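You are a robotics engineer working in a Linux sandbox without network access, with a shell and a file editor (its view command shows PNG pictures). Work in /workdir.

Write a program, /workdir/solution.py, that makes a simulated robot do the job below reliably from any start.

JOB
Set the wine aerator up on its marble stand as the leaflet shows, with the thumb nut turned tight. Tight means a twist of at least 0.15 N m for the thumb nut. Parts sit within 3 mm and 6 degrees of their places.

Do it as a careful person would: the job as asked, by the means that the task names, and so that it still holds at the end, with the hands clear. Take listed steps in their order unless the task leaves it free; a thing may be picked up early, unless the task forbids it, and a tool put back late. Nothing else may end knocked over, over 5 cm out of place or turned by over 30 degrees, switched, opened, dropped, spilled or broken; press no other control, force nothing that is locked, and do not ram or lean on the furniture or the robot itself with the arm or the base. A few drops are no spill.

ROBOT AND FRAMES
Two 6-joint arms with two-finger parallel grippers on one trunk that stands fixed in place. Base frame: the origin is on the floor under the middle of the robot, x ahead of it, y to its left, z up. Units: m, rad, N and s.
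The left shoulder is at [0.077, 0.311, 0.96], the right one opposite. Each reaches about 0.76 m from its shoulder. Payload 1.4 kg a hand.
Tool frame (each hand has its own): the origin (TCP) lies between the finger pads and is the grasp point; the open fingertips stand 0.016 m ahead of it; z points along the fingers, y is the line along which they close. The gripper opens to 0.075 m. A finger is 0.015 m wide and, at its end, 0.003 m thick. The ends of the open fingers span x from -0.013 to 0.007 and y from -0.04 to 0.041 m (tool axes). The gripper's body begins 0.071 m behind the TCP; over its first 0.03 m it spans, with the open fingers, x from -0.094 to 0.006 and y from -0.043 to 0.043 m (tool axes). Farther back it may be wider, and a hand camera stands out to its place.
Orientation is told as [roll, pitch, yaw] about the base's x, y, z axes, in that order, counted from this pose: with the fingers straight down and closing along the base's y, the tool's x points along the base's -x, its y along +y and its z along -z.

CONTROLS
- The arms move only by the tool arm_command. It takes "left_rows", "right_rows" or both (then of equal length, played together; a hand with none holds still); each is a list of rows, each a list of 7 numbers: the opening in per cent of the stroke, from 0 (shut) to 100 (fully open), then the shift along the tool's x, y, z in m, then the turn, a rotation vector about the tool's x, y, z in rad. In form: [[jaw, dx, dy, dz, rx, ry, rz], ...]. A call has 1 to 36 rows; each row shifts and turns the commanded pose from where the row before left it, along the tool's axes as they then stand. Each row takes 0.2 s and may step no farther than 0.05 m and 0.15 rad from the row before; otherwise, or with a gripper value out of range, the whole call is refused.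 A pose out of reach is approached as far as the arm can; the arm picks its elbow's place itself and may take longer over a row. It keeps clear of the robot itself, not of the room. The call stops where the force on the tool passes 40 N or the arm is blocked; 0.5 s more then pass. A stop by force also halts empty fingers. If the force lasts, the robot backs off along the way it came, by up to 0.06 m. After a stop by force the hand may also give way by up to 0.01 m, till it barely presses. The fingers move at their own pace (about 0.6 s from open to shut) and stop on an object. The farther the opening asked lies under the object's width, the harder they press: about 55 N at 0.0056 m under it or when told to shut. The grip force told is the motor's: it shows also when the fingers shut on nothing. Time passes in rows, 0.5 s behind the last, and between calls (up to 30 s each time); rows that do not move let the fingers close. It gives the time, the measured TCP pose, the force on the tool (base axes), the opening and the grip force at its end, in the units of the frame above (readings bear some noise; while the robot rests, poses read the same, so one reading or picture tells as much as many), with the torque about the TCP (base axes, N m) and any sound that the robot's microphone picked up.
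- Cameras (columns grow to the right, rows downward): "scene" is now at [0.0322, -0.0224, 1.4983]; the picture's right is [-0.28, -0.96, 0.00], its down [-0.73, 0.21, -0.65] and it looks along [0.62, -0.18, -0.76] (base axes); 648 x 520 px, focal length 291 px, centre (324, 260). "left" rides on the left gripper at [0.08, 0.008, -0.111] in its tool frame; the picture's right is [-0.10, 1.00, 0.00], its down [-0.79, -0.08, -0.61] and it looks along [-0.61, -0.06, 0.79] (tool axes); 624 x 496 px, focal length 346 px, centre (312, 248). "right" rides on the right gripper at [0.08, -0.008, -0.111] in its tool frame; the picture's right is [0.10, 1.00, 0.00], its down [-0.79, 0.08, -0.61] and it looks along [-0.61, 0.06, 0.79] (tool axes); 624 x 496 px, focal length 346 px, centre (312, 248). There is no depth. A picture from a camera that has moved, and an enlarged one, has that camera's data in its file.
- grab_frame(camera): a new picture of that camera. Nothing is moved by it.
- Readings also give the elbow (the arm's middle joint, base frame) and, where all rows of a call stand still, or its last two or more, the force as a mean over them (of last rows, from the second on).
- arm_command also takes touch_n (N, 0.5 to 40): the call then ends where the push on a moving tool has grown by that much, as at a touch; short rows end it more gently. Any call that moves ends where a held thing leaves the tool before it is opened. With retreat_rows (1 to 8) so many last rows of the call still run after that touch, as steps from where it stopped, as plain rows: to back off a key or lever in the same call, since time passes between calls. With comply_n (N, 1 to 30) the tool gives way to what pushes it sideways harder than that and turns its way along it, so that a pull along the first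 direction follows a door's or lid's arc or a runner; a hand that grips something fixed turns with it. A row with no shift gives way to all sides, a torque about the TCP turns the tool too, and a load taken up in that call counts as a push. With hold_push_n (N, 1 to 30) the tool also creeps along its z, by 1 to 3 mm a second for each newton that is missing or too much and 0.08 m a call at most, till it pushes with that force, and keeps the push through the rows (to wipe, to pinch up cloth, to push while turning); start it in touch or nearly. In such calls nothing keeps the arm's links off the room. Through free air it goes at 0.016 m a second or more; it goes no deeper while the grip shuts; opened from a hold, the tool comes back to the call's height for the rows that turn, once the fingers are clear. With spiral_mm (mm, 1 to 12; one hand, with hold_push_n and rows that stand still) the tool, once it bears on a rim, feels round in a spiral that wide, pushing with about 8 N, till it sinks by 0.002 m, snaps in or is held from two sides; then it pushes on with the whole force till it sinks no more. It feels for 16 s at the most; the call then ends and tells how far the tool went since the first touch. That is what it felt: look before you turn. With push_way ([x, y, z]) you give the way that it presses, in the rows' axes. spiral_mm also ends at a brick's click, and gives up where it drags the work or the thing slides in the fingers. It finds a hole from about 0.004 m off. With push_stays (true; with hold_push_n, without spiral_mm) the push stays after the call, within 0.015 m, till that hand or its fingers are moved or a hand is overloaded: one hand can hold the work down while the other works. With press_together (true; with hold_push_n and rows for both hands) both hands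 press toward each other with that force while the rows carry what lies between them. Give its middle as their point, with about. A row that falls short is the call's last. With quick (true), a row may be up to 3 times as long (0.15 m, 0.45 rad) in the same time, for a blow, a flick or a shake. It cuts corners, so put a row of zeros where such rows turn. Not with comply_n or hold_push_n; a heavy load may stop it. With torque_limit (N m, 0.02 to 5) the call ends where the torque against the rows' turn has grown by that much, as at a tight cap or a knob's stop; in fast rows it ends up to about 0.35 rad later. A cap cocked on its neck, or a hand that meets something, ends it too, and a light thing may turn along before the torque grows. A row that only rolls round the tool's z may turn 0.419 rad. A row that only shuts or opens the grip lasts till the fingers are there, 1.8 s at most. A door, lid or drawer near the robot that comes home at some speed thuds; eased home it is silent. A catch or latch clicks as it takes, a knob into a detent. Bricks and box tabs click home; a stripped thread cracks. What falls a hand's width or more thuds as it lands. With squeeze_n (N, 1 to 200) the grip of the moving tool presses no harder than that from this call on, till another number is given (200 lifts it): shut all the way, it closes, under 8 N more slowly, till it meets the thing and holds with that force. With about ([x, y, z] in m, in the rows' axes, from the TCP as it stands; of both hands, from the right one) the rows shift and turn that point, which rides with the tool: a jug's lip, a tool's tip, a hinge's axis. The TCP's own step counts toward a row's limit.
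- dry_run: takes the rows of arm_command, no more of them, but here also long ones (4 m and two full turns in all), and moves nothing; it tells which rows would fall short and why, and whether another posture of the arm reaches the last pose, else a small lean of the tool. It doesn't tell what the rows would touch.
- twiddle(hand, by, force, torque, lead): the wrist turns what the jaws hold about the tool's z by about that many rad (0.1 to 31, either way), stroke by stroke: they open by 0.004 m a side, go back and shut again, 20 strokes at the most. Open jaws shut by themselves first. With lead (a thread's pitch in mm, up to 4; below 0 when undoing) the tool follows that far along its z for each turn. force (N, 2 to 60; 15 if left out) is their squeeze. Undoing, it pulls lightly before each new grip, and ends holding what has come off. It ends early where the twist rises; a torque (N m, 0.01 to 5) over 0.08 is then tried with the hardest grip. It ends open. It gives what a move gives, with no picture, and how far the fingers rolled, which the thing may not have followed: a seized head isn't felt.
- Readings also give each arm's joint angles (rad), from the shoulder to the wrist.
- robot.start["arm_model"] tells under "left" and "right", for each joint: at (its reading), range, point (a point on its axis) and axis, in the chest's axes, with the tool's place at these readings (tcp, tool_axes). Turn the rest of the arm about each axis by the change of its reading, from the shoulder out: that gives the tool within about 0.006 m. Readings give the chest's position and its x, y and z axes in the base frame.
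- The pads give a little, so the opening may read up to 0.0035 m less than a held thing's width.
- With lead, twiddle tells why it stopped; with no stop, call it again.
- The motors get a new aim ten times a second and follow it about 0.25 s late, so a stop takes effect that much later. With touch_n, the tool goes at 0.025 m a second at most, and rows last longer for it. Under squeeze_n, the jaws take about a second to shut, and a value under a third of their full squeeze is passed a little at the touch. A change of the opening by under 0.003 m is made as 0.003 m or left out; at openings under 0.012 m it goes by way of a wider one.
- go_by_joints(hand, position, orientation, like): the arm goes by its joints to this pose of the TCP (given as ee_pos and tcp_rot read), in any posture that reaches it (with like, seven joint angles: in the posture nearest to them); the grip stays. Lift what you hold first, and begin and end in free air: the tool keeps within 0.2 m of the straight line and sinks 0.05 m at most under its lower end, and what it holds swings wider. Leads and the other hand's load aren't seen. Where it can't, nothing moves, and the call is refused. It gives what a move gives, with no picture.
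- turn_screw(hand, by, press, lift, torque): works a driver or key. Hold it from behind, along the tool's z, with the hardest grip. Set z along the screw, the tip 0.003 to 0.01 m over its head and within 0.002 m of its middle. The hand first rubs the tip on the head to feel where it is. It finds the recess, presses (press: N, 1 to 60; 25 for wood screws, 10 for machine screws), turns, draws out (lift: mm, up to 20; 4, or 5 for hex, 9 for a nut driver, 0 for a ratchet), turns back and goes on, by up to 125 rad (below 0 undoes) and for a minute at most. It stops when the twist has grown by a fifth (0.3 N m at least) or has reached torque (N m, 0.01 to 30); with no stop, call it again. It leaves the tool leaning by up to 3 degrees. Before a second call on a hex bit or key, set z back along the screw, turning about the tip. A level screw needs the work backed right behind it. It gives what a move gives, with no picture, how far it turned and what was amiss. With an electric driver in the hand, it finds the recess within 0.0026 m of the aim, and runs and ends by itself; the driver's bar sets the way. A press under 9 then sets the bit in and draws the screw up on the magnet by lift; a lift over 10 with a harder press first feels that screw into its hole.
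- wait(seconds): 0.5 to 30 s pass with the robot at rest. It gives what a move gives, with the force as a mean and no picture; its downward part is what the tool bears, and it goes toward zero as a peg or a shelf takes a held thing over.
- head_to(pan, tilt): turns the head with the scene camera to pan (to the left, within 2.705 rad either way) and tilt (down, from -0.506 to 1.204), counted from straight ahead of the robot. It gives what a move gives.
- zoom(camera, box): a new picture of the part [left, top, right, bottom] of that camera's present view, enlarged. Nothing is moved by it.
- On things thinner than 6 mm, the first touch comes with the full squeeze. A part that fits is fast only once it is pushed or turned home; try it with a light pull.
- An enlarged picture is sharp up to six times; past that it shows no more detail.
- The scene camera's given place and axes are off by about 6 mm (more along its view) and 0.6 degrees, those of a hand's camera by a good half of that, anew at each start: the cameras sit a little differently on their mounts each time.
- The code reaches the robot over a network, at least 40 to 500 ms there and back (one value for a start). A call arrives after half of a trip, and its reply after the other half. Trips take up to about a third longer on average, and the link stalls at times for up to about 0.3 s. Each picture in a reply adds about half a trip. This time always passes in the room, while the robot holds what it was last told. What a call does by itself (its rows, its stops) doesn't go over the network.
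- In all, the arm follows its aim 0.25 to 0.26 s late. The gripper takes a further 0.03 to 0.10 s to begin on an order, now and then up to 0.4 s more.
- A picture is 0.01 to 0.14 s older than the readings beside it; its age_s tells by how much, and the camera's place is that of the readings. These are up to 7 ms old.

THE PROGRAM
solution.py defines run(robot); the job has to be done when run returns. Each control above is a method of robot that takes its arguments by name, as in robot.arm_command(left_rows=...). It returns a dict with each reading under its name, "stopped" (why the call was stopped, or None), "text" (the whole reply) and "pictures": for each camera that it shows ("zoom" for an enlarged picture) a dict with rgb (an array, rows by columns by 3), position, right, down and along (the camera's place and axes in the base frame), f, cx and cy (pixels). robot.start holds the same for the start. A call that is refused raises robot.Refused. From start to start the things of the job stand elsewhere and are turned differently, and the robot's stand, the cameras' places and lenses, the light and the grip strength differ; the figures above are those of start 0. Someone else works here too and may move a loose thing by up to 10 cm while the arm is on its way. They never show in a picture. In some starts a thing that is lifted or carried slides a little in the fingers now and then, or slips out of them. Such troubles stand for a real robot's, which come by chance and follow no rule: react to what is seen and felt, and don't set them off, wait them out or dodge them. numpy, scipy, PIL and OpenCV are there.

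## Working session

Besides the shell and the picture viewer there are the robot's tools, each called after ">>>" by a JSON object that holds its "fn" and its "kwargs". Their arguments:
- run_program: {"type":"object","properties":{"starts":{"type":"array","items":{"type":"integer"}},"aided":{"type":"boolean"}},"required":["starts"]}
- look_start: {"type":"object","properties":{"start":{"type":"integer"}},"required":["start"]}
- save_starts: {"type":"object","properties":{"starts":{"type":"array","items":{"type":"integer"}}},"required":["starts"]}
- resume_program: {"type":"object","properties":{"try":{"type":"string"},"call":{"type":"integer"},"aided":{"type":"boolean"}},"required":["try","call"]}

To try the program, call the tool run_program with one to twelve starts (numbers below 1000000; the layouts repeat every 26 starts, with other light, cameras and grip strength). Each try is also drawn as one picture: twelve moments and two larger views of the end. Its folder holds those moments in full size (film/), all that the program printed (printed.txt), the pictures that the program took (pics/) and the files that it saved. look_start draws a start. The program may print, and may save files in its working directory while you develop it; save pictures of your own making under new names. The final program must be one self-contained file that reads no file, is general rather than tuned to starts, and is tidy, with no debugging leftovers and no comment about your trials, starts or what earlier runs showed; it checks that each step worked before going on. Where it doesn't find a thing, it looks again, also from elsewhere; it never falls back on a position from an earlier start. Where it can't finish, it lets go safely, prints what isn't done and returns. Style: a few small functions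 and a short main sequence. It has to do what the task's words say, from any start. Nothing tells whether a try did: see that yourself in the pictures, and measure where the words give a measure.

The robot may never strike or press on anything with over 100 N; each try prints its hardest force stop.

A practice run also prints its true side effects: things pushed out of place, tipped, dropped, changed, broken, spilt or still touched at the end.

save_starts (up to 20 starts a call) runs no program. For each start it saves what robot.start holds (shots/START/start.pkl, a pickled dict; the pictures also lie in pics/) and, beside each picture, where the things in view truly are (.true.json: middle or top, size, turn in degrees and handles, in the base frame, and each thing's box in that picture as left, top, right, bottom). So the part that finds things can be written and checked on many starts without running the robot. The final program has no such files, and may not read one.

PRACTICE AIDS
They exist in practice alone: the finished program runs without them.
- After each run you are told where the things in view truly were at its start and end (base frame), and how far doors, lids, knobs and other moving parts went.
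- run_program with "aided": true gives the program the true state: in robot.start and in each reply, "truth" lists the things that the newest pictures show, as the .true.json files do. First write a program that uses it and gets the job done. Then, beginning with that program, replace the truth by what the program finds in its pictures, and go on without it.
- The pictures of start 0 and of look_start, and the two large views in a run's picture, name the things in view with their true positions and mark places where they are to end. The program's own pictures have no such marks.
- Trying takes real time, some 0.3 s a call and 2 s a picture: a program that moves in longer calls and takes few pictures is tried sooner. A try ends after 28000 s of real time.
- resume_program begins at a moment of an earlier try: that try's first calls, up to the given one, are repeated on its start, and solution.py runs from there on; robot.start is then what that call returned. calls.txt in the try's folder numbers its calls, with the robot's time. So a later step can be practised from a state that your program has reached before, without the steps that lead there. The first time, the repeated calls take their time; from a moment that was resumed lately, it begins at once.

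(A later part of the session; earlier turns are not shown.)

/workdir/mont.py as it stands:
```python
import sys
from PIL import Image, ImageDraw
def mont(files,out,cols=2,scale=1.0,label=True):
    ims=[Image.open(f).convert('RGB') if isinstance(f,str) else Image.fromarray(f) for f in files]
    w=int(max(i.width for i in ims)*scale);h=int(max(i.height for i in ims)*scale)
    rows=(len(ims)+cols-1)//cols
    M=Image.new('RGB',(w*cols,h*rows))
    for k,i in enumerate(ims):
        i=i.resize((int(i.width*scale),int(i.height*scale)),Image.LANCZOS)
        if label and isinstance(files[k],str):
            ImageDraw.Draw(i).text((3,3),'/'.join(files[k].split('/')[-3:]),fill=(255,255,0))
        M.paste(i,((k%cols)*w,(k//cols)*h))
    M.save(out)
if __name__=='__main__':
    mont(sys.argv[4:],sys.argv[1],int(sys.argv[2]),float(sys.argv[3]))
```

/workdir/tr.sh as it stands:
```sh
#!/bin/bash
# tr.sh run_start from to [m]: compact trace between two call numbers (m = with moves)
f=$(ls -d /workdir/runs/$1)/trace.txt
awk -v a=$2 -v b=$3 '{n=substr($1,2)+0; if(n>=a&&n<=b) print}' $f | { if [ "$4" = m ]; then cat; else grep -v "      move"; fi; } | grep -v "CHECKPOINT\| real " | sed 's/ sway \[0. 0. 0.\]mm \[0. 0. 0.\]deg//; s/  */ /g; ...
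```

View /workdir/tmp/m.png

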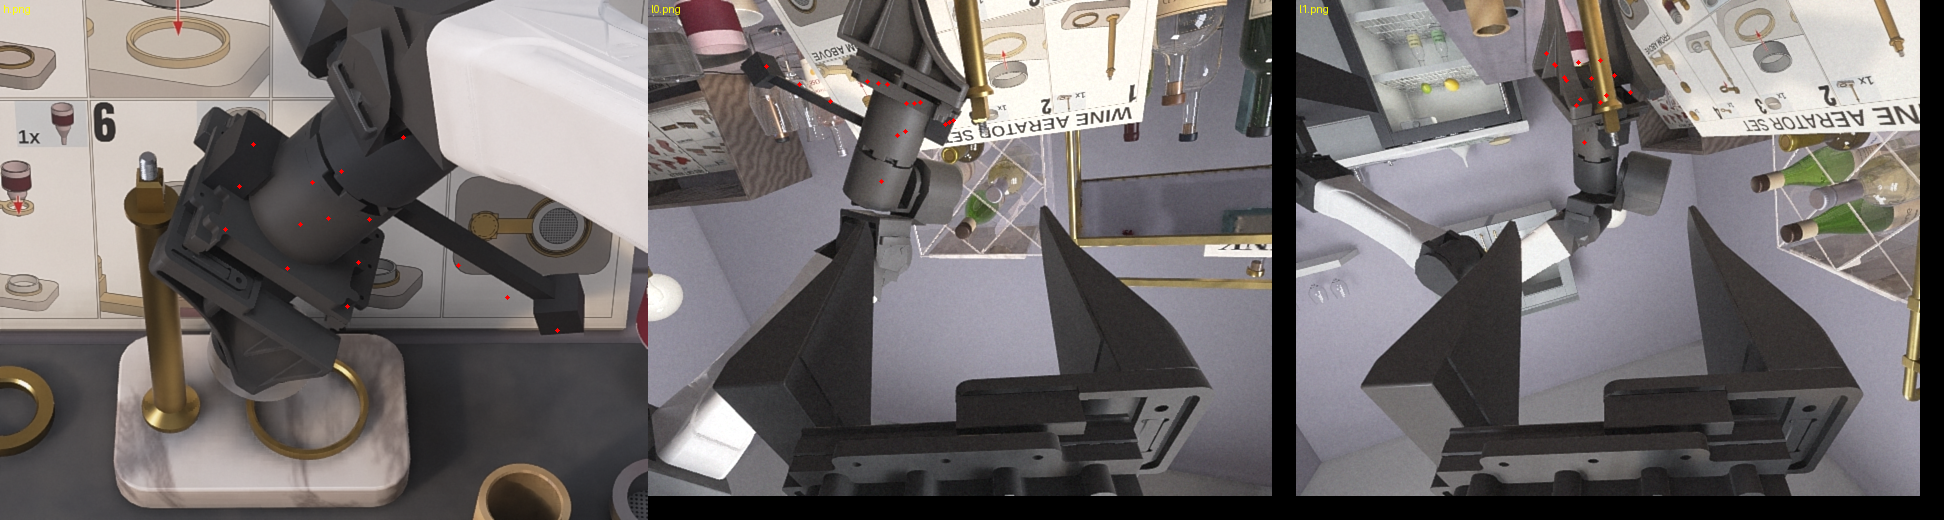

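```bash
cd /workdir && f(){ echo "== $1"; ./tr.sh 020_start$1 $2 $3 m | grep -v "fit scene\|vs truth" | sed 's/; the comm.*//' | cut -c1-150; }; f 11 85 100; grep "plan" runs/020_start11/trace.txt;  f 37 13 25 | grep -v move; f 11 13 50 | grep -v move; f 29 26 40 | grep -v move; python mont.py tmp/m.png 3 0.8 $(ls runs/020_start37/ov/*.jpg | sed -n 5,10p)
```

```text
== 11
[85] plan ring arm left 1.456 (3,1) True
[86] move left 12 d [-129.7 -316.2 77.1]mm [13.8 -31.4 49.6]deg F [-2. 0.9 1.3] T [0.09 0.1 0.05] gap 0.0751 
[87] fit left x1.0 stand0.85 sway [-8.1 8.4 2.8]mm [-0.5 0.3 -1.1]deg 
[87] fit left x1.0 stand0.84 sway [-6.6 5.6 1.]mm [-0.5 0.3 -1.2]deg 
[88] move left 12 d [63.6 -15.4 84.]mm [-11.1 20.5 -57.1]deg F [3.4 -1.7 0.1] T [0.03 0. -0.07] gap 0.0481 
[89] fit left x1.3 arm0.91 sway [0.8 0.4 -1.7]mm [-0.4 0.1 0.3]deg 
[90] move left 1 d [-1. -1.8 11.6]mm [-0.4 -0.9 0.4]deg F [1.9 -0.6 0.7] T [-0.01 0.08 0.01] gap 0.0481 
[91] TRUE marble aerator stand [0.467, 0.035, 0.88] -> [0.471, 0.035, 0.883] yaw -45 tilt 2
[91] move left 3 d [1. 0.7 28.7]mm [-0.1 0.2 0.4]deg F [-9.1 4.4 14.2] T [-0.31 -0.56 0.02] gap 0.0481 
[92] TRUE marble aerator stand [0.471, 0.035, 0.883] -> [0.468, 0.036, 0.88] yaw -46 tilt 0
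[92] move left 3 d [15.1 22.8 5.9]mm [-5.1 3.3 1.5]deg F [-4.3 2.4 4.8] T [-0.11 -0.29 0.06] gap 0.0481 stopped in row 3 (left hand): the arm was bloc
[92] MISHAP stopped in row 3 (left hand): the arm was blocked (forearm on something outside)
[93] move left 4 d [-1. 0.4 -39.8]mm [0. -0. 0.]deg F [2.3 -1.1 -2.9] T [-0.07 -0.02 -0.02] gap 0.0481 
[94] move left 4 d [-19.9 -11.8 -41.]mm [2.1 -1.6 -1.]deg F [1.4 -1.2 -4.2] T [-0.04 -0.05 0.06] gap 0.0481 
[95] move left 14 d [-8.2 353.8 -89.2]mm [-6.5 21.2 8.4]deg F [1.5 1.1 -0.9] T [0.11 0.01 0.07] gap 0.0481 
[98] seat drip cup [0.1 -0.1 0.1]mm [-0. 0.3 0.]deg
[13 11s] plan drip cup right 2.001 (6,1) False
[29 44s] plan drip cup right 1.997 (6,1) False
[50 66s] plan drip cup right 1.457 (4,1) False
[85 119s] plan ring arm left 1.456 (3,1) True
[102 141s] plan ring arm left 2.535 (2,5) True
[127 178s] plan ring arm left 1.65 (0,3) False
[160 220s] plan thumb nut right 0.7755 (9,9) False
[369 590s] plan aerator left 0.6093 (0,3) False
[401 633s] plan sieve right 0.6526 (6,4) False
== 37
[13] found ring arm 0.8862 p[364.4 122.2 769.4] yaw118.9 tilt1.1
[13] found aerator 0.8855 p[346.6 -24.5 769.8] yaw-45.8 tilt1.5
[13] found holder 0.9051 p[499.1 -121. 770.] yaw-44.9 tilt0.0
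[13] found drip cup 0.8171 p[535.2 -84.5 770.4] yaw-45.7 tilt5.7
[13] found sieve 0.8546 p[492.4 -188.3 769.4] yaw-45.6 tilt0.1
[13] found thumb nut 0.6287 p[261. 118.7 770.4] yaw-45.6 tilt21.5
[13] plan drip cup right 2.261 (6,1) False
[15] fit right x1.0 stand0.86 sway [-7.4 -11.9 5.3]mm [-0.3 -1.6 2.1]deg 
[15] fit right x1.0 stand0.86 sway [-0.5 -4.2 2.5]mm [-0.1 -1.5 2.3]deg 
[17] fit right x1.5 cup0.00 sway [-0.4 -4.4 -1.6]mm [-0. 0.2 -0.4]deg MISSED
[18] fit right x1.0 cup0.00 sway [-0.5 -4.3 -1.7]mm [-0.1 0.1 -0.5]deg MISSED
[19] study drip cup 0.05837 p[525.1 -80.9 777.4] yaw-45.5 tilt17.2
[19] MISHAP the drip cup is not where it was
== 11
[13] found ring arm 0.9368 p[359.7 131.4 769.7] yaw118.4 tilt0.8
[13] found aerator 0.8233 p[340.1 -14.9 769.9] yaw-45.9 tilt0.9
[13] found holder 0.9453 p[492.8 -112.4 770.] yaw-44.7 tilt0.0
[13] found sieve 0.8155 p[485.6 -179.8 769.5] yaw-45.7 tilt0.4
[13] found drip cup 0.7878 p[529.2 -76.5 770.1] yaw-45.8 tilt0.1
[13] found thumb nut 0.706 p[251.4 128.3 769.9] yaw-45.9 tilt1.4
[13] plan drip cup right 2.001 (6,1) False
[15] fit right x1.0 stand0.86 sway [-6.2 3.7 2.9]mm [0.3 -1.5 1.6]deg 
[15] fit right x1.0 stand0.86 sway [-5.8 7.6 2.9]mm [0.3 -1.6 1.7]deg 
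[17] fit right x1.6 cup0.00 sway [-1.6 -5.7 -2.]mm [0.2 0.3 -0.]deg MISSED
[18] fit right x1.0 cup0.00 sway [-1.7 -5.5 -2.3]mm [0.2 0.2 -0.1]deg MISSED
[19] study drip cup 0.2717 p[521.5 -65.3 784.] yaw-42.1 tilt21.7
[19] MISHAP the drip cup is not where it was
[29] plan drip cup right 1.997 (6,1) False
[30] TRUE drip cup [0.534, -0.081, 0.778] -> [0.555, -0.105, 0.778] yaw -122 tilt 0
[31] TRUE drip cup [0.555, -0.105, 0.778] -> [0.574, -0.126, 0.778] yaw -121 tilt 0
[31] fit right x1.5 cup0.75 sway [-1.5 -6.8 -2.2]mm [0.3 0.3 -0.2]deg 
[32] TRUE drip cup [0.574, -0.126, 0.778] -> [0.577, -0.13, 0.778] yaw -122 tilt 0
[34] fit right x2.9 cup0.00 sway [0.4 -1. 0.3]mm [-0.1 -0. -0.1]deg MISSED
[35] fit right x1.7 cup0.00 sway [0.5 -1. -0.]mm [-0.1 -0. -0.1]deg MISSED
[35] MISHAP the drip cup is not where it was
[50] found drip cup 0.8846 p[572.2 -126.1 769.3] yaw-45.8 tilt0.1
[50] plan drip cup right 1.457 (4,1) False
== 29
[26] TRUE drip cup [0.409, 0.016, 0.778] -> [0.408, 0.015, 0.804] yaw -96 tilt 0
[27] fit right x2.4 cup0.83 sway [0. -0.5 -0.5]mm [-0.2 0. -0.]deg 
[28] TRUE drip cup [0.408, 0.015, 0.804] -> [0.508, -0.098, 0.843] yaw -111 tilt 1
[29] fit right x1.5 stand0.78 cup0.91 sway [1.6 0.8 1.6]mm [0.1 -0.2 -0.1]deg 
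[29] left [-3.1 0.1 -44.8]mm [-0.7 0.3 0.]deg
[30] TRUE drip cup [0.508, -0.098, 0.842] -> [0.502, -0.096, 0.806] yaw -111 tilt 1
[31] fit right x2.8 stand0.64 cup0.76 sway [-0.4 -0.5 -1.1]mm [-0.1 0.1 -0.]deg 
[31] left [3.4 -1.8 -7.7]mm [0.3 -0.5 0.]deg
[33] fit right x2.7 stand0.65 cup0.78 sway [-0.6 1.1 -0.7]mm [-0. 0.1 0.]deg 
[33] left [1.1 -2.1 -6.7]mm [0.1 -0.1 0.]deg
[35] fit right x2.7 stand0.66 cup0.79 sway [-0.2 -0.2 -0.5]mm [-0.1 0.1 -0.1]deg 
[35] left [-0.2 1.2 -6.8]mm [0.2 -0.1 0.]deg
[37] fit right x2.8 stand0.65 cup0.79 sway [0.7 -0.1 1.]mm [0.1 -0.1 -0.1]deg 
[37] left [-1.7 0.6 -5.3]mm [0.1 0.2 -0.]deg
[39] fit right x2.9 stand0.60 cup0.73 sway [-0.2 -0.3 -0.8]mm [-0.1 0.1 -0.]deg 
[39] left [-0. 0.3 -1.9]mm [-0.2 0. -0.]deg
[40] TRUE drip cup [0.505, -0.098, 0.801] -> [0.509, -0.097, 0.802] yaw -110 tilt 7
```

View /workdir/tmp/m.png

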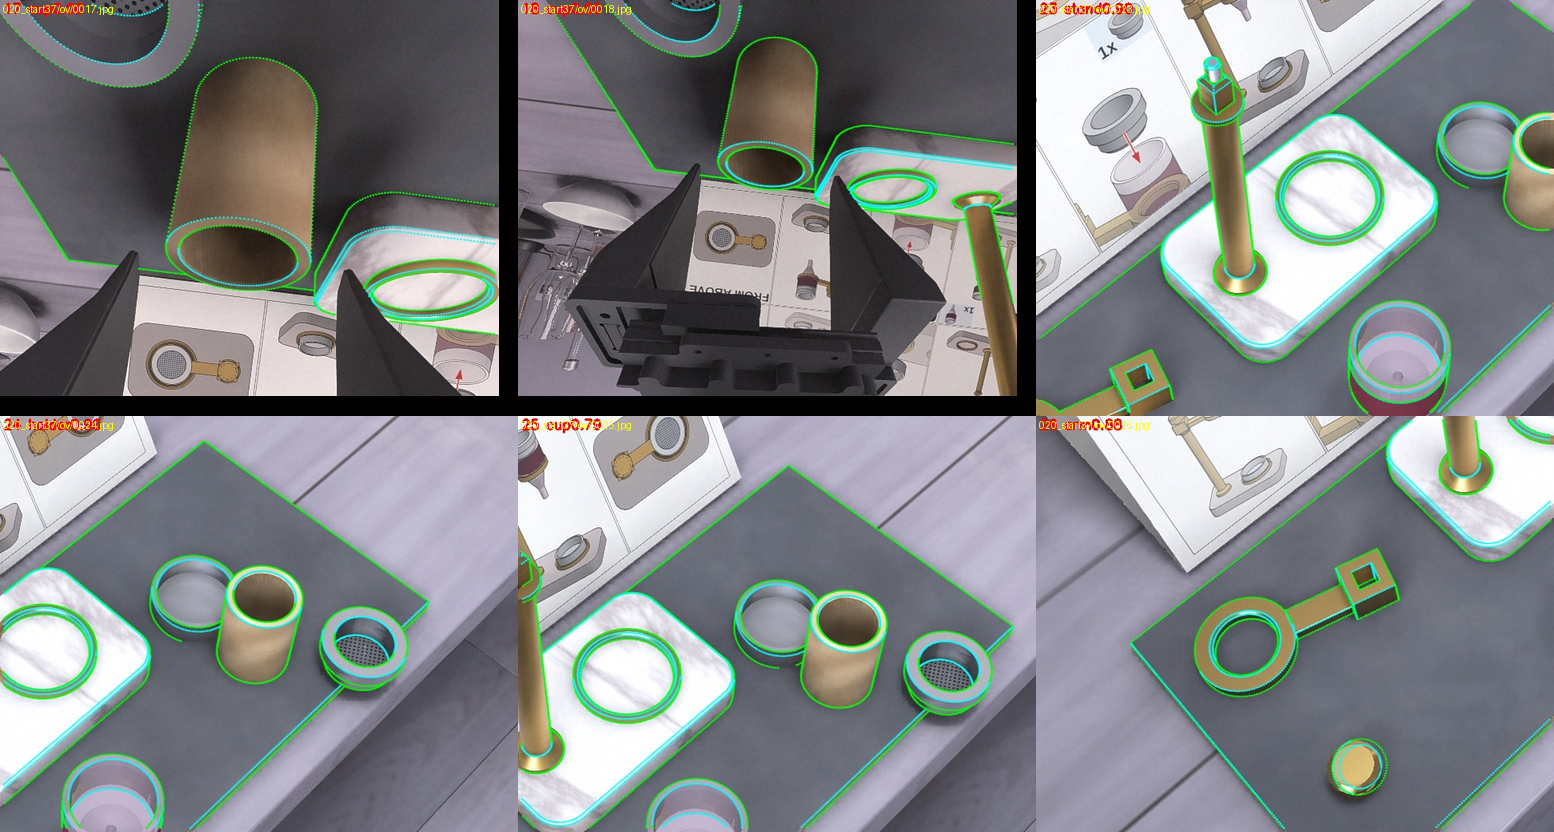

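```bash
cd /workdir && ls && wc -l geo.py parts.py arms.py seeing.py cell.py job.py && cat geo.py parts.py
```

```text
__pycache__
arms.py
cell.py
dev.py
drops.sh
ed.py
emu.py
geo.py
harness.py
held.py
job.py
kin.py
logs.py
mis.sh
mont.py
old
parts.py
pics
plot.py
runs
seeing.py
shots
slides.py
solution.py
start0
strokes.py
stub.py
t3.py
t4.py
t5.py
t6.py
tmp
tr.sh
upg.py
viz.py
  328 geo.py
   39 parts.py
  261 arms.py
  142 seeing.py
  233 cell.py
  271 job.py
 1274 total
from contextlib import suppress
from functools import partial

import cv2
import numpy as np
from scipy.spatial.transform import Rotation

inv, norm = np.linalg.inv, np.linalg.norm
UP = np.array([0., 0., 1.])
RNG = np.random.default_rng(0)


def unit(v):
    return v / (norm(v, axis=-1, keepdims=True) + 1e-12)


def turn(v):
    """Rotation matrices from rotation vectors, one or many."""
    K, angle = np.cross(np.eye(3), np.asarray(v, float)[..., None, :]), norm(v, axis=-1)[..., None, None]
    return np.eye(3) + np.sinc(angle / np.pi) * K + np.sinc(angle / 2 / np.pi) ** 2 / 2 * K @ K


def rotvec(R):
    return Rotation.from_matrix(R[..., :3, :3]).as_rotvec()


def frame(p=(0, 0, 0), R=np.eye(3)):
    """Pose matrices from positions and rotations, one or many."""
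    T = np.zeros(np.broadcast_shapes(np.shape(p)[:-1], np.shape(R)[:-2]) + (4, 4))
    T[..., :3, :3], T[..., :3, 3], T[..., 3, 3] = R, p, 1
    return T


def carry(T, points):
    """Points moved by one pose, or by each of many."""
    shift = T[..., :3, 3] if np.ndim(points) == 1 else T[..., None, :3, 3]
    return np.asarray(points, float) @ T[..., :3, :3].swapaxes(-1, -2) + shift


def about(point, v):
    """The motion that turns by the rotation vector v about a point."""
    R = turn(v)
    return frame(point - R @ point, R)


def spin(angles):
    return frame(R=turn(np.multiply.outer(angles, UP)))


def offset(A, B):
    """The shift and the turn, in the base's axes, that lead from pose A to pose B."""
    return np.r_[B[:3, 3] - A[:3, 3], rotvec(B @ inv(A))]


def moved(T, v):
    return frame(T[:3, 3] + v[:3], turn(v[3:]) @ T[:3, :3])


def heading(T, axis=0):
    return np.arctan2(T[1, axis], T[0, axis])


# ---------------------------------------------------------------- shapes

ANY, BRASS, RED, STEEL = range(4)


def sweep(profile, colour=ANY, x=0., half=(0, 0), sides=64):
    """Vertex grid of a (radius, height) profile, in mm, swept round a point or a rectangle."""
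    a = (np.arange(sides) + .5) * 2 * np.pi / sides
    out = np.c_[np.cos(a), np.sin(a)]
    r, z = np.array(profile, float).T
    xy = (np.sign(out) * half + [x, 0])[:, None] + out[:, None] * r[:, None] / np.cos(np.pi / sides)
    wide = np.maximum(r[:-1], r[1:])
    blocks = [(x, *(np.add(half, w) if sides == 4 else half), w * (sides > 4), low, high)
              for w, low, high in zip(wide, z, z[1:]) if high > low]
    return np.dstack([xy, np.tile(z, (sides, 1))]) / 1000, colour, np.reshape(blocks, (-1, 6)) / 1000


class Shape:
    """Faces of some vertex grids, and points along their edges with the two faces' normals."""

    def __init__(self, *grids):
        quads, normals, edges = [], [], []
        for g, (V, colour, _) in enumerate(grids):
            W = np.roll(V, -1, 0)
            q = np.stack([V[:, :-1], W[:, :-1], W[:, 1:], V[:, 1:]], 2)
            n = unit(np.cross(q[:, :, 2] - q[:, :, 0], q[:, :, 3] - q[:, :, 1]))
            quads.append(q.reshape(-1, 4, 3))
            normals.append(n.reshape(-1, 3))
            tag = lambda A, o: np.stack(np.broadcast_arrays(colour, g * 100 + o + np.arange(A.shape[1])[None] + 0 * A[..., 0], 0), -1)
            edges.append(np.stack([V[:, :-1], V[:, 1:], np.roll(n, 1, 0), n, tag(n, 50)], 2))
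            if np.allclose(V[:, 0], V[:, -1]):
                V, W, n = V[:, :-1], W[:, :-1], np.concatenate([n[:, -1:], n], 1)
            else:
                up = np.broadcast_to(UP, n[:, :1].shape)
                n = np.concatenate([-up, n, up], 1)
                for j, way in ((0, -1), (-1, 1)):
                    hub = np.broadcast_to(V[:, j].mean(0), V[:, j].shape)
                    quads.append(np.stack([hub, V[:, j], W[:, j], (W[:, j] + hub) / 2], 1)[:, ::way])
                    normals.append(way * up[:, 0])
            edges.append(np.stack([V, W, n[:, :-1], n[:, 1:], tag(V, 0)], 2))
        self.quads, self.normals = np.concatenate(quads), np.concatenate(normals)
        E = np.concatenate([e.reshape(-1, 5, 3) for e in edges])
        count = np.ceil(norm(E[:, 1] - E[:, 0], axis=1) / 0.0015).astype(int)
        along = np.concatenate([(np.arange(n) + .5) / n for n in count])
        start, end, self.n1, self.n2, tags = np.repeat(E, count, 0).swapaxes(0, 1)
        self.points, self.tangents = start + along[:, None] * (end - start), unit(end - start)
        self.colour, self.label = tags[:, 0].astype(int), tags[:, 1].astype(int)
        self.crease = (self.n1 * self.n2).sum(1) < 0.9
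        self.blocks = np.concatenate([blocks for *_, blocks in grids])
        self.hull = np.concatenate([V[::1 + len(V) // 9].reshape(-1, 3) for V, *_ in grids])
        self.middle = (self.points.min(0) + self.points.max(0)) / 2
        self.span = norm(np.ptp(self.points, axis=0))

    def distance(self, points):
        """How far points lie outside the blocks that enclose the shape."""
        x, y, z = np.moveaxis(points, -1, 0).astype(np.float32, order='C')
        least = np.inf
        for middle, half_x, half_y, radius, low, high in self.blocks.tolist():
            flat = np.sqrt((abs(x - middle) - half_x).clip(0) ** 2 + (abs(y) - half_y).clip(0) ** 2) - radius
            least = np.minimum(least, flat.clip(0) ** 2 + np.maximum(low - z, z - high).clip(0) ** 2)
        return np.sqrt(least)


class Play:
    """An unknown small motion about a pivot, with the shifts and turns that are to be expected."""

    def __init__(self, pivot, shift=1., twist=1., axes=np.eye(3)):
        self.pivot, self.x, self.scale = np.array(pivot, float), np.zeros(6), np.zeros((6, 6))
        self.scale[:3, :3], self.scale[3:, 3:] = axes * shift, axes * twist
        self.doubt = np.eye(6)

    def motion(self):
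        v = self.scale @ self.x
        return frame(v[:3]) @ about(self.pivot, v[3:])

    def flow(self, points):
        """How each point moves with each of the six unknowns."""
        arm = points - self.pivot - self.scale[:3] @ self.x
        return self.scale[:3] + np.cross(self.scale[3:].T, arm[:, None]).swapaxes(1, 2)


class Body:
    """A shape at a guessed pose, moved by some plays."""

    def __init__(self, shape, guess, *plays):
        self.shape, self.guess, self.plays = shape, guess, list(plays)

    @property
    def pose(self):
        T = self.guess
        for play in self.plays[::-1]:
            T = play.motion() @ T
        return T


def camera_pose(picture):
    axes = Rotation.from_matrix(np.c_[picture['right'], picture['down'], picture['along']])
    return frame(picture['position'], axes.as_matrix())


class View(Body):
    """A picture with its camera."""

    def __init__(self, picture, guess, *plays):
        super().__init__(None, guess, *plays)
        self.rgb = picture['rgb']
        self.image = cv2.GaussianBlur(self.rgb.astype(np.float32), (0, 0), 0.9)
        self.f, self.centre = picture['f'], np.array([picture['cx'], picture['cy']]) - .5
        self.size, self.maps = np.array(self.image.shape[1::-1]), None

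    def project(self, points):
        local = carry(inv(self.pose), points)
        return self.centre + self.f * local[..., :2] / np.maximum(local[..., 2:], 1e-3)

    def colours(self):
        """For each colour, the pixels at which an edge of it may lie."""
        r, g, b = np.moveaxis(self.image + 4, 2, 0)
        brass, red = (cv2.dilate(mask.astype(np.uint8), np.ones((5, 5))) > 0
                      for mask in ((r > 1.45 * b) & (g > 1.2 * b) & (r > g), (r > 1.5 * g) & (b > .95 * g)))
        return [r > 0, brass, red, ~brass]

    def distances(self):
        """For each colour and each of 12 directions, every pixel's distance from such an edge."""
        if self.maps is None:
            light = cv2.blur(self.image.mean(2), (7, 7))[..., None] + 25
            dx, dy = (cv2.Sobel(self.image, -1, *d) / light for d in ((1, 0), (0, 1)))
            edge = cv2.Canny((dx * 1000).astype(np.int16), (dy * 1000).astype(np.int16), 80, 160, L2gradient=True) > 0
            xx, yy, xy = (cv2.GaussianBlur(v.sum(2), (0, 0), 1.2) for v in (dx * dx, dy * dy, dx * dy))
            way = np.arctan2(2 * xy, xx - yy) * 6 / np.pi
            masks = [edge & mask for mask in self.colours()]
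            fits = [np.abs((way - k + 6) % 12 - 6) < 1.0 for k in range(12)]
            self.maps = np.array([[cv2.distanceTransform((~(m & f)).astype(np.uint8), cv2.DIST_L2, 3).clip(0, 60) * 4
                                   for f in fits] for m in masks]).astype(np.uint8)
        return self.maps


def hidden(view, points, bodies):
    """Which points lie behind a face of the bodies."""
    to_camera = inv(view.pose)
    points = carry(to_camera, points)
    u, out = (points[:, :2] / points[:, 2:]).astype(np.float32), np.zeros(len(points), bool)
    for body in bodies:
        T = to_camera @ body.pose
        q, n = carry(T, body.shape.quads), body.shape.normals @ T[:3, :3].T
        keep = ((q[:, 0] * n).sum(1) < 0) & (q[:, :, 2].min(1) > 0.01)
        if not keep.any():
            continue
        q, n = q[keep], n[keep]
        w = (q[..., :2] / q[..., 2:]).astype(np.float32)
        low, high = w.min(1), w.max(1)
        near = np.flatnonzero(((u >= low.min(0)) & (u <= high.max(0))).all(1) & ~out)
        x, y = u[near, :1], u[near, 1:]
        i, j = np.nonzero((x >= low[:, 0]) & (x <= high[:, 0]) & (y >= low[:, 1]) & (y <= high[:, 1]))
        i = near[i]
        side, to = np.roll(w, -1, 1)[j] - w[j], u[i, None] - w[j]
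        inside = (side[..., 0] * to[..., 1] - side[..., 1] * to[..., 0] <= 1e-12).all(1)
        out[i[inside & (((points[i] - q[j, 0]) * n[j]).sum(1) < -5e-5)]] = True
    return out


class Outline:
    """The edge points of a body that a view should show, their pixels and the normals there."""

    def __init__(self, view, body, scene, most=500, framed=True):
        shape, T = body.shape, body.pose
        sight = carry(inv(T), view.pose[:3, 3]) - shape.points
        a, b = (sight * shape.n1).sum(1) > 0, (sight * shape.n2).sum(1) > 0
        k = np.flatnonzero((a != b) | (a & shape.crease))
        points = carry(T, shape.points[k])
        u, depth = view.project(points), carry(inv(view.pose), points)[:, 2]
        seen = np.flatnonzero((depth > 0.03) & ((u > 4) & (u < view.size - 5) | (not framed)).all(1))
        seen = seen[::1 + len(seen) // (2 * most)]
        covered = hidden(view, points[seen], {body, *scene})
        seen, self.bare = seen[~covered], 1 - covered.sum() / (len(covered) + 1)
        self.view, self.body, self.index = view, body, k[seen]
        self.points, self.u, self.depth = points[seen], u[seen], depth[seen]
        self.colour, self.weight = shape.colour[self.index], np.where((a != b)[self.index], 1, .5)
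        along = unit(view.project(self.points + 1e-4 * shape.tangents[self.index] @ T[:3, :3].T) - self.u)
        self.normal = np.c_[-along[:, 1], along[:, 0]]

    def gain(self):
        """Pixels per metre that a point moves along the base's axes."""
        R, ray = self.view.pose[:3, :3], (self.u - self.view.centre) / self.view.f
        return (R.T[:2] - ray[:, :, None] * R.T[2]) * (self.view.f / self.depth)[:, None, None]

    def flow(self, play):
        sign = (play in self.body.plays) - (play in self.view.plays)
        return sign * self.gain() @ play.flow(self.points)

    def score(self, u, tolerance):
        """How well the outline, drawn at each of many sets of pixels, meets edges of its colours and directions."""
        x, y = ((u[..., k] + .5).astype(np.int32).clip(0, self.view.size[k] - 1) for k in (0, 1))
        way = np.round(np.arctan2(self.normal[:, 1], self.normal[:, 0]) * 12 / np.pi).astype(int) % 12
        near = np.clip(1 - (np.arange(256) / 4 / tolerance) ** 2, 0, 1).astype(np.float32)
        return near[self.view.distances()[self.colour, way, y, x]] @ self.weight

    def edges(self, reach):
        """Offsets and strengths of the picture's edges along each normal."""
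        steps = np.arange(-reach - 2, reach + 3)
        along = np.c_[self.normal[:, 1], -self.normal[:, 0]]
        line = self.u[:, None] + self.normal[:, None] * steps[:, None]
        profile = np.mean([cv2.remap(self.view.image, (line + t * along[:, None]).astype(np.float32), None,
                                     cv2.INTER_LINEAR, borderMode=cv2.BORDER_REPLICATE) for t in (-3, -1, 1, 3)], 0)
        slope = norm(profile[:, 2:] - profile[:, :-2], axis=2)
        before, peak, after = slope[:, :-2], slope[:, 1:-1], slope[:, 2:]
        place = steps[2:-2] + (after - before) / 2 / np.maximum(2 * peak - before - after, 1e-6)
        contrast = peak / (profile[:, 2:-2].mean(2) + 25)
        strength = np.clip((contrast - 0.03) / 0.15, 0, 1) * (peak >= before) * (peak > after)
        return np.where(strength > 0, place, 99), strength


def outlines(views, bodies, others=(), most=500):
    found = [Outline(view, body, [*bodies, *others], most) for view in views for body in bodies]
    return [o for o in found if len(o.u) > 5]


def search(views, bodies, play, others=(), tries=2000):
    """Sets one play to where the bodies' outlines fall best on the pictures' edges."""
    found = outlines(views, bodies, others, 150)
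    if not found:
        return
    flows = [o.flow(play).astype(np.float32) for o in found]
    across = np.concatenate([np.einsum('ni,nij->nj', o.normal, f) for o, f in zip(found, flows)])
    spread = across.T @ across / len(across)
    trials = RNG.normal(size=(tries, 6)) - play.x
    trials[0] = 0
    for tolerance in np.geomspace(max(np.sqrt(np.trace(spread)) / 3, 4), 2.5, 7):
        score = -0.002 * len(across) * ((trials + play.x) ** 2).sum(1)
        for o, flow in zip(found, flows):
            shifts = trials.astype(np.float32) @ flow.reshape(-1, 6).T
            score += o.score(o.u.astype(np.float32) + shifts.reshape(len(trials), -1, 2), tolerance)
        best = trials[np.argsort(-score)[:60]]
        jitter = np.linalg.cholesky(inv(spread * 12 / tolerance ** 2 + 3 * np.eye(6)))
        trials = np.r_[best, np.repeat(best, 20, 0) + RNG.normal(size=(1200, 6)) @ jitter.T]
    play.x += best[0]


def refine(views, bodies, others=(), widths=(4, 2, 1.2)):
    """Fits all plays together to the nearest edges; gives the outlines, each with the points that meet an edge."""
    plays = list(dict.fromkeys(p for item in [*views, *bodies] for p in item.plays))
    for width in widths:
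        found = outlines(views, bodies, others)
        if not found:
            return []
        J = np.concatenate([np.hstack([np.einsum('ni,nij->nj', o.normal, o.flow(p)) for p in plays]) for o in found])
        place, strength = map(np.concatenate, zip(*[o.edges(int(3 * width)) for o in found]))
        trust = np.concatenate([0.3 * o.weight ** 2 for o in found])
        x, step, rows = np.concatenate([p.x for p in plays]), np.zeros(J.shape[1]), np.arange(len(J))
        for scale in np.linspace(1, .6, 6) * width:
            miss = place - (J @ step)[:, None]
            weight = strength / (1 + (miss / scale) ** 2) ** 2
            pick = weight.argmax(1)
            w = weight[rows, pick] * trust / max(1, scale) ** 2
            doubt = inv((J.T * w) @ J + np.eye(len(x)))
            step = doubt @ (J.T @ (w * place[rows, pick]) - x)
        for play, k in zip(plays, range(0, len(x), 6)):
            play.x, play.doubt = play.x + step[k:k + 6], doubt[k:k + 6, k:k + 6]
    met = ((np.abs(miss) < 1.5) * np.minimum(3 * strength, 1)).max(1)
    for o, hits in zip(found, np.split(met, np.cumsum([len(o.u) for o in found]))):
        o.hits = hits
    return found


def share(found):
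    """The share of the outlines that the pictures show."""
    return sum(o.hits @ o.weight ** 2 for o in found) / (5 + sum(o.weight @ o.weight for o in found))
from geo import *

BOARD = Shape(sweep([(0, -9), (0, 0)], half=(250, 100), sides=4))
HOLDER = Shape(sweep([(23, 0), (23, 63), (19, 63), (19, 3)]))
STAND = Shape(sweep([(20, 0), (20, 18.5), (18.5, 20)], half=(60, 32), sides=32),
              sweep([(16, 20), (9, 28), (9, 182), (13, 187), (13, 190)], BRASS, -50),
              sweep([(6, 190), (6, 206.9), (4, 209.6)], BRASS, -50, sides=4),
              sweep([(3.85, 209.6), (3.85, 220), (2.85, 221)], ANY, -50, sides=32),
              sweep([(33.5, 20), (33.5, 25), (30.75, 25), (29.25, 23.5), (29.25, 20), (33.5, 20)], BRASS, 25))
CUP = Shape(sweep([(27, 0), (28.5, 2), (28.5, 18), (25.5, 18), (25.5, 10), (24.5, 7.4), (22.5, 5.2), (20, 4)], STEEL))
RING_ARM = Shape(sweep([(13, 0), (13, 20), (6.25, 20), (6.25, 0), (13, 0)], BRASS, sides=4),
                 sweep([(8, 0), (8, 8)], BRASS, 30.5, (9.5, 0), 4),
                 sweep([(28, 0), (28, 8), (19.7, 8), (18.2, 6.5), (18.2, 0), (28, 0)], BRASS, 75))
NUT = Shape(sweep([(9, 0), (9, 4), (14, 4), (14, 16), (11, 18)], BRASS))
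AERATOR = Shape(sweep([(5.2, 0), (5.2, 18), (17.5, 45), (17.5, 60), (26, 60), (26, 100), (23, 100), (23, 65)]),
                sweep([(26, 62), (26.3, 62), (26.3, 88), (26, 88), (26, 62)], RED))
SIEVE = Shape(sweep([(20.2, 0), (22.2, 2), (22.2, 14), (26.5, 14), (26.5, 24), (19, 24), (19, 3)], STEEL))

# Sections of a finger: z, least x, and the inner and outer y from its pad, in mm.
FINGER = np.array([(-63, -92, 3, 25), (-55, -78, 3.4, 25), (-37, -52, 2.4, 18), (-19, -35.7, 1.3, 10.3),
                   (-3, -21.3, .3, 5.9), (12, -7.8, 0, 3.4), (15, -4.4, 0, 2.7)]) / 1000
FINGER_EDGE = 0.0062


def finger_grid(side):
    z, back, inner, outer = FINGER.T
    front = np.full_like(z, FINGER_EDGE)
    corners = [(front, inner), (front, outer), (back, outer), (back, inner)]
    return np.array([np.c_[x, side * y, z] for x, y in corners[::side]]), ANY, np.zeros((0, 6))


FINGERS = {side: Shape(finger_grid(side)) for side in (1, -1)}
PALM = Shape(sweep([(45, -100), (45, -60)], ANY, -44, (6, 40), 4))
FINGER_POINTS = np.array([(x, y, z) for z, back, *ys in FINGER for y in ys
                          for x in np.linspace(back, FINGER_EDGE, 2 + int(-back / 0.02))])
# Balls round the gripper's body, the wrist and the camera: x, y, z and radius.
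BALLS = np.array([(x, y, -86, 23) for x in (-79, -44, -9) for y in (-28, 0, 28)]
                 + [(-44, y, -115, 45) for y in (-15, 15)] + [(-44, 0, -166, 55)]
                 + [(25, 0, -120, 20), (55, 0, -120, 20), (87, 0, -120, 24)]) / 1000
```

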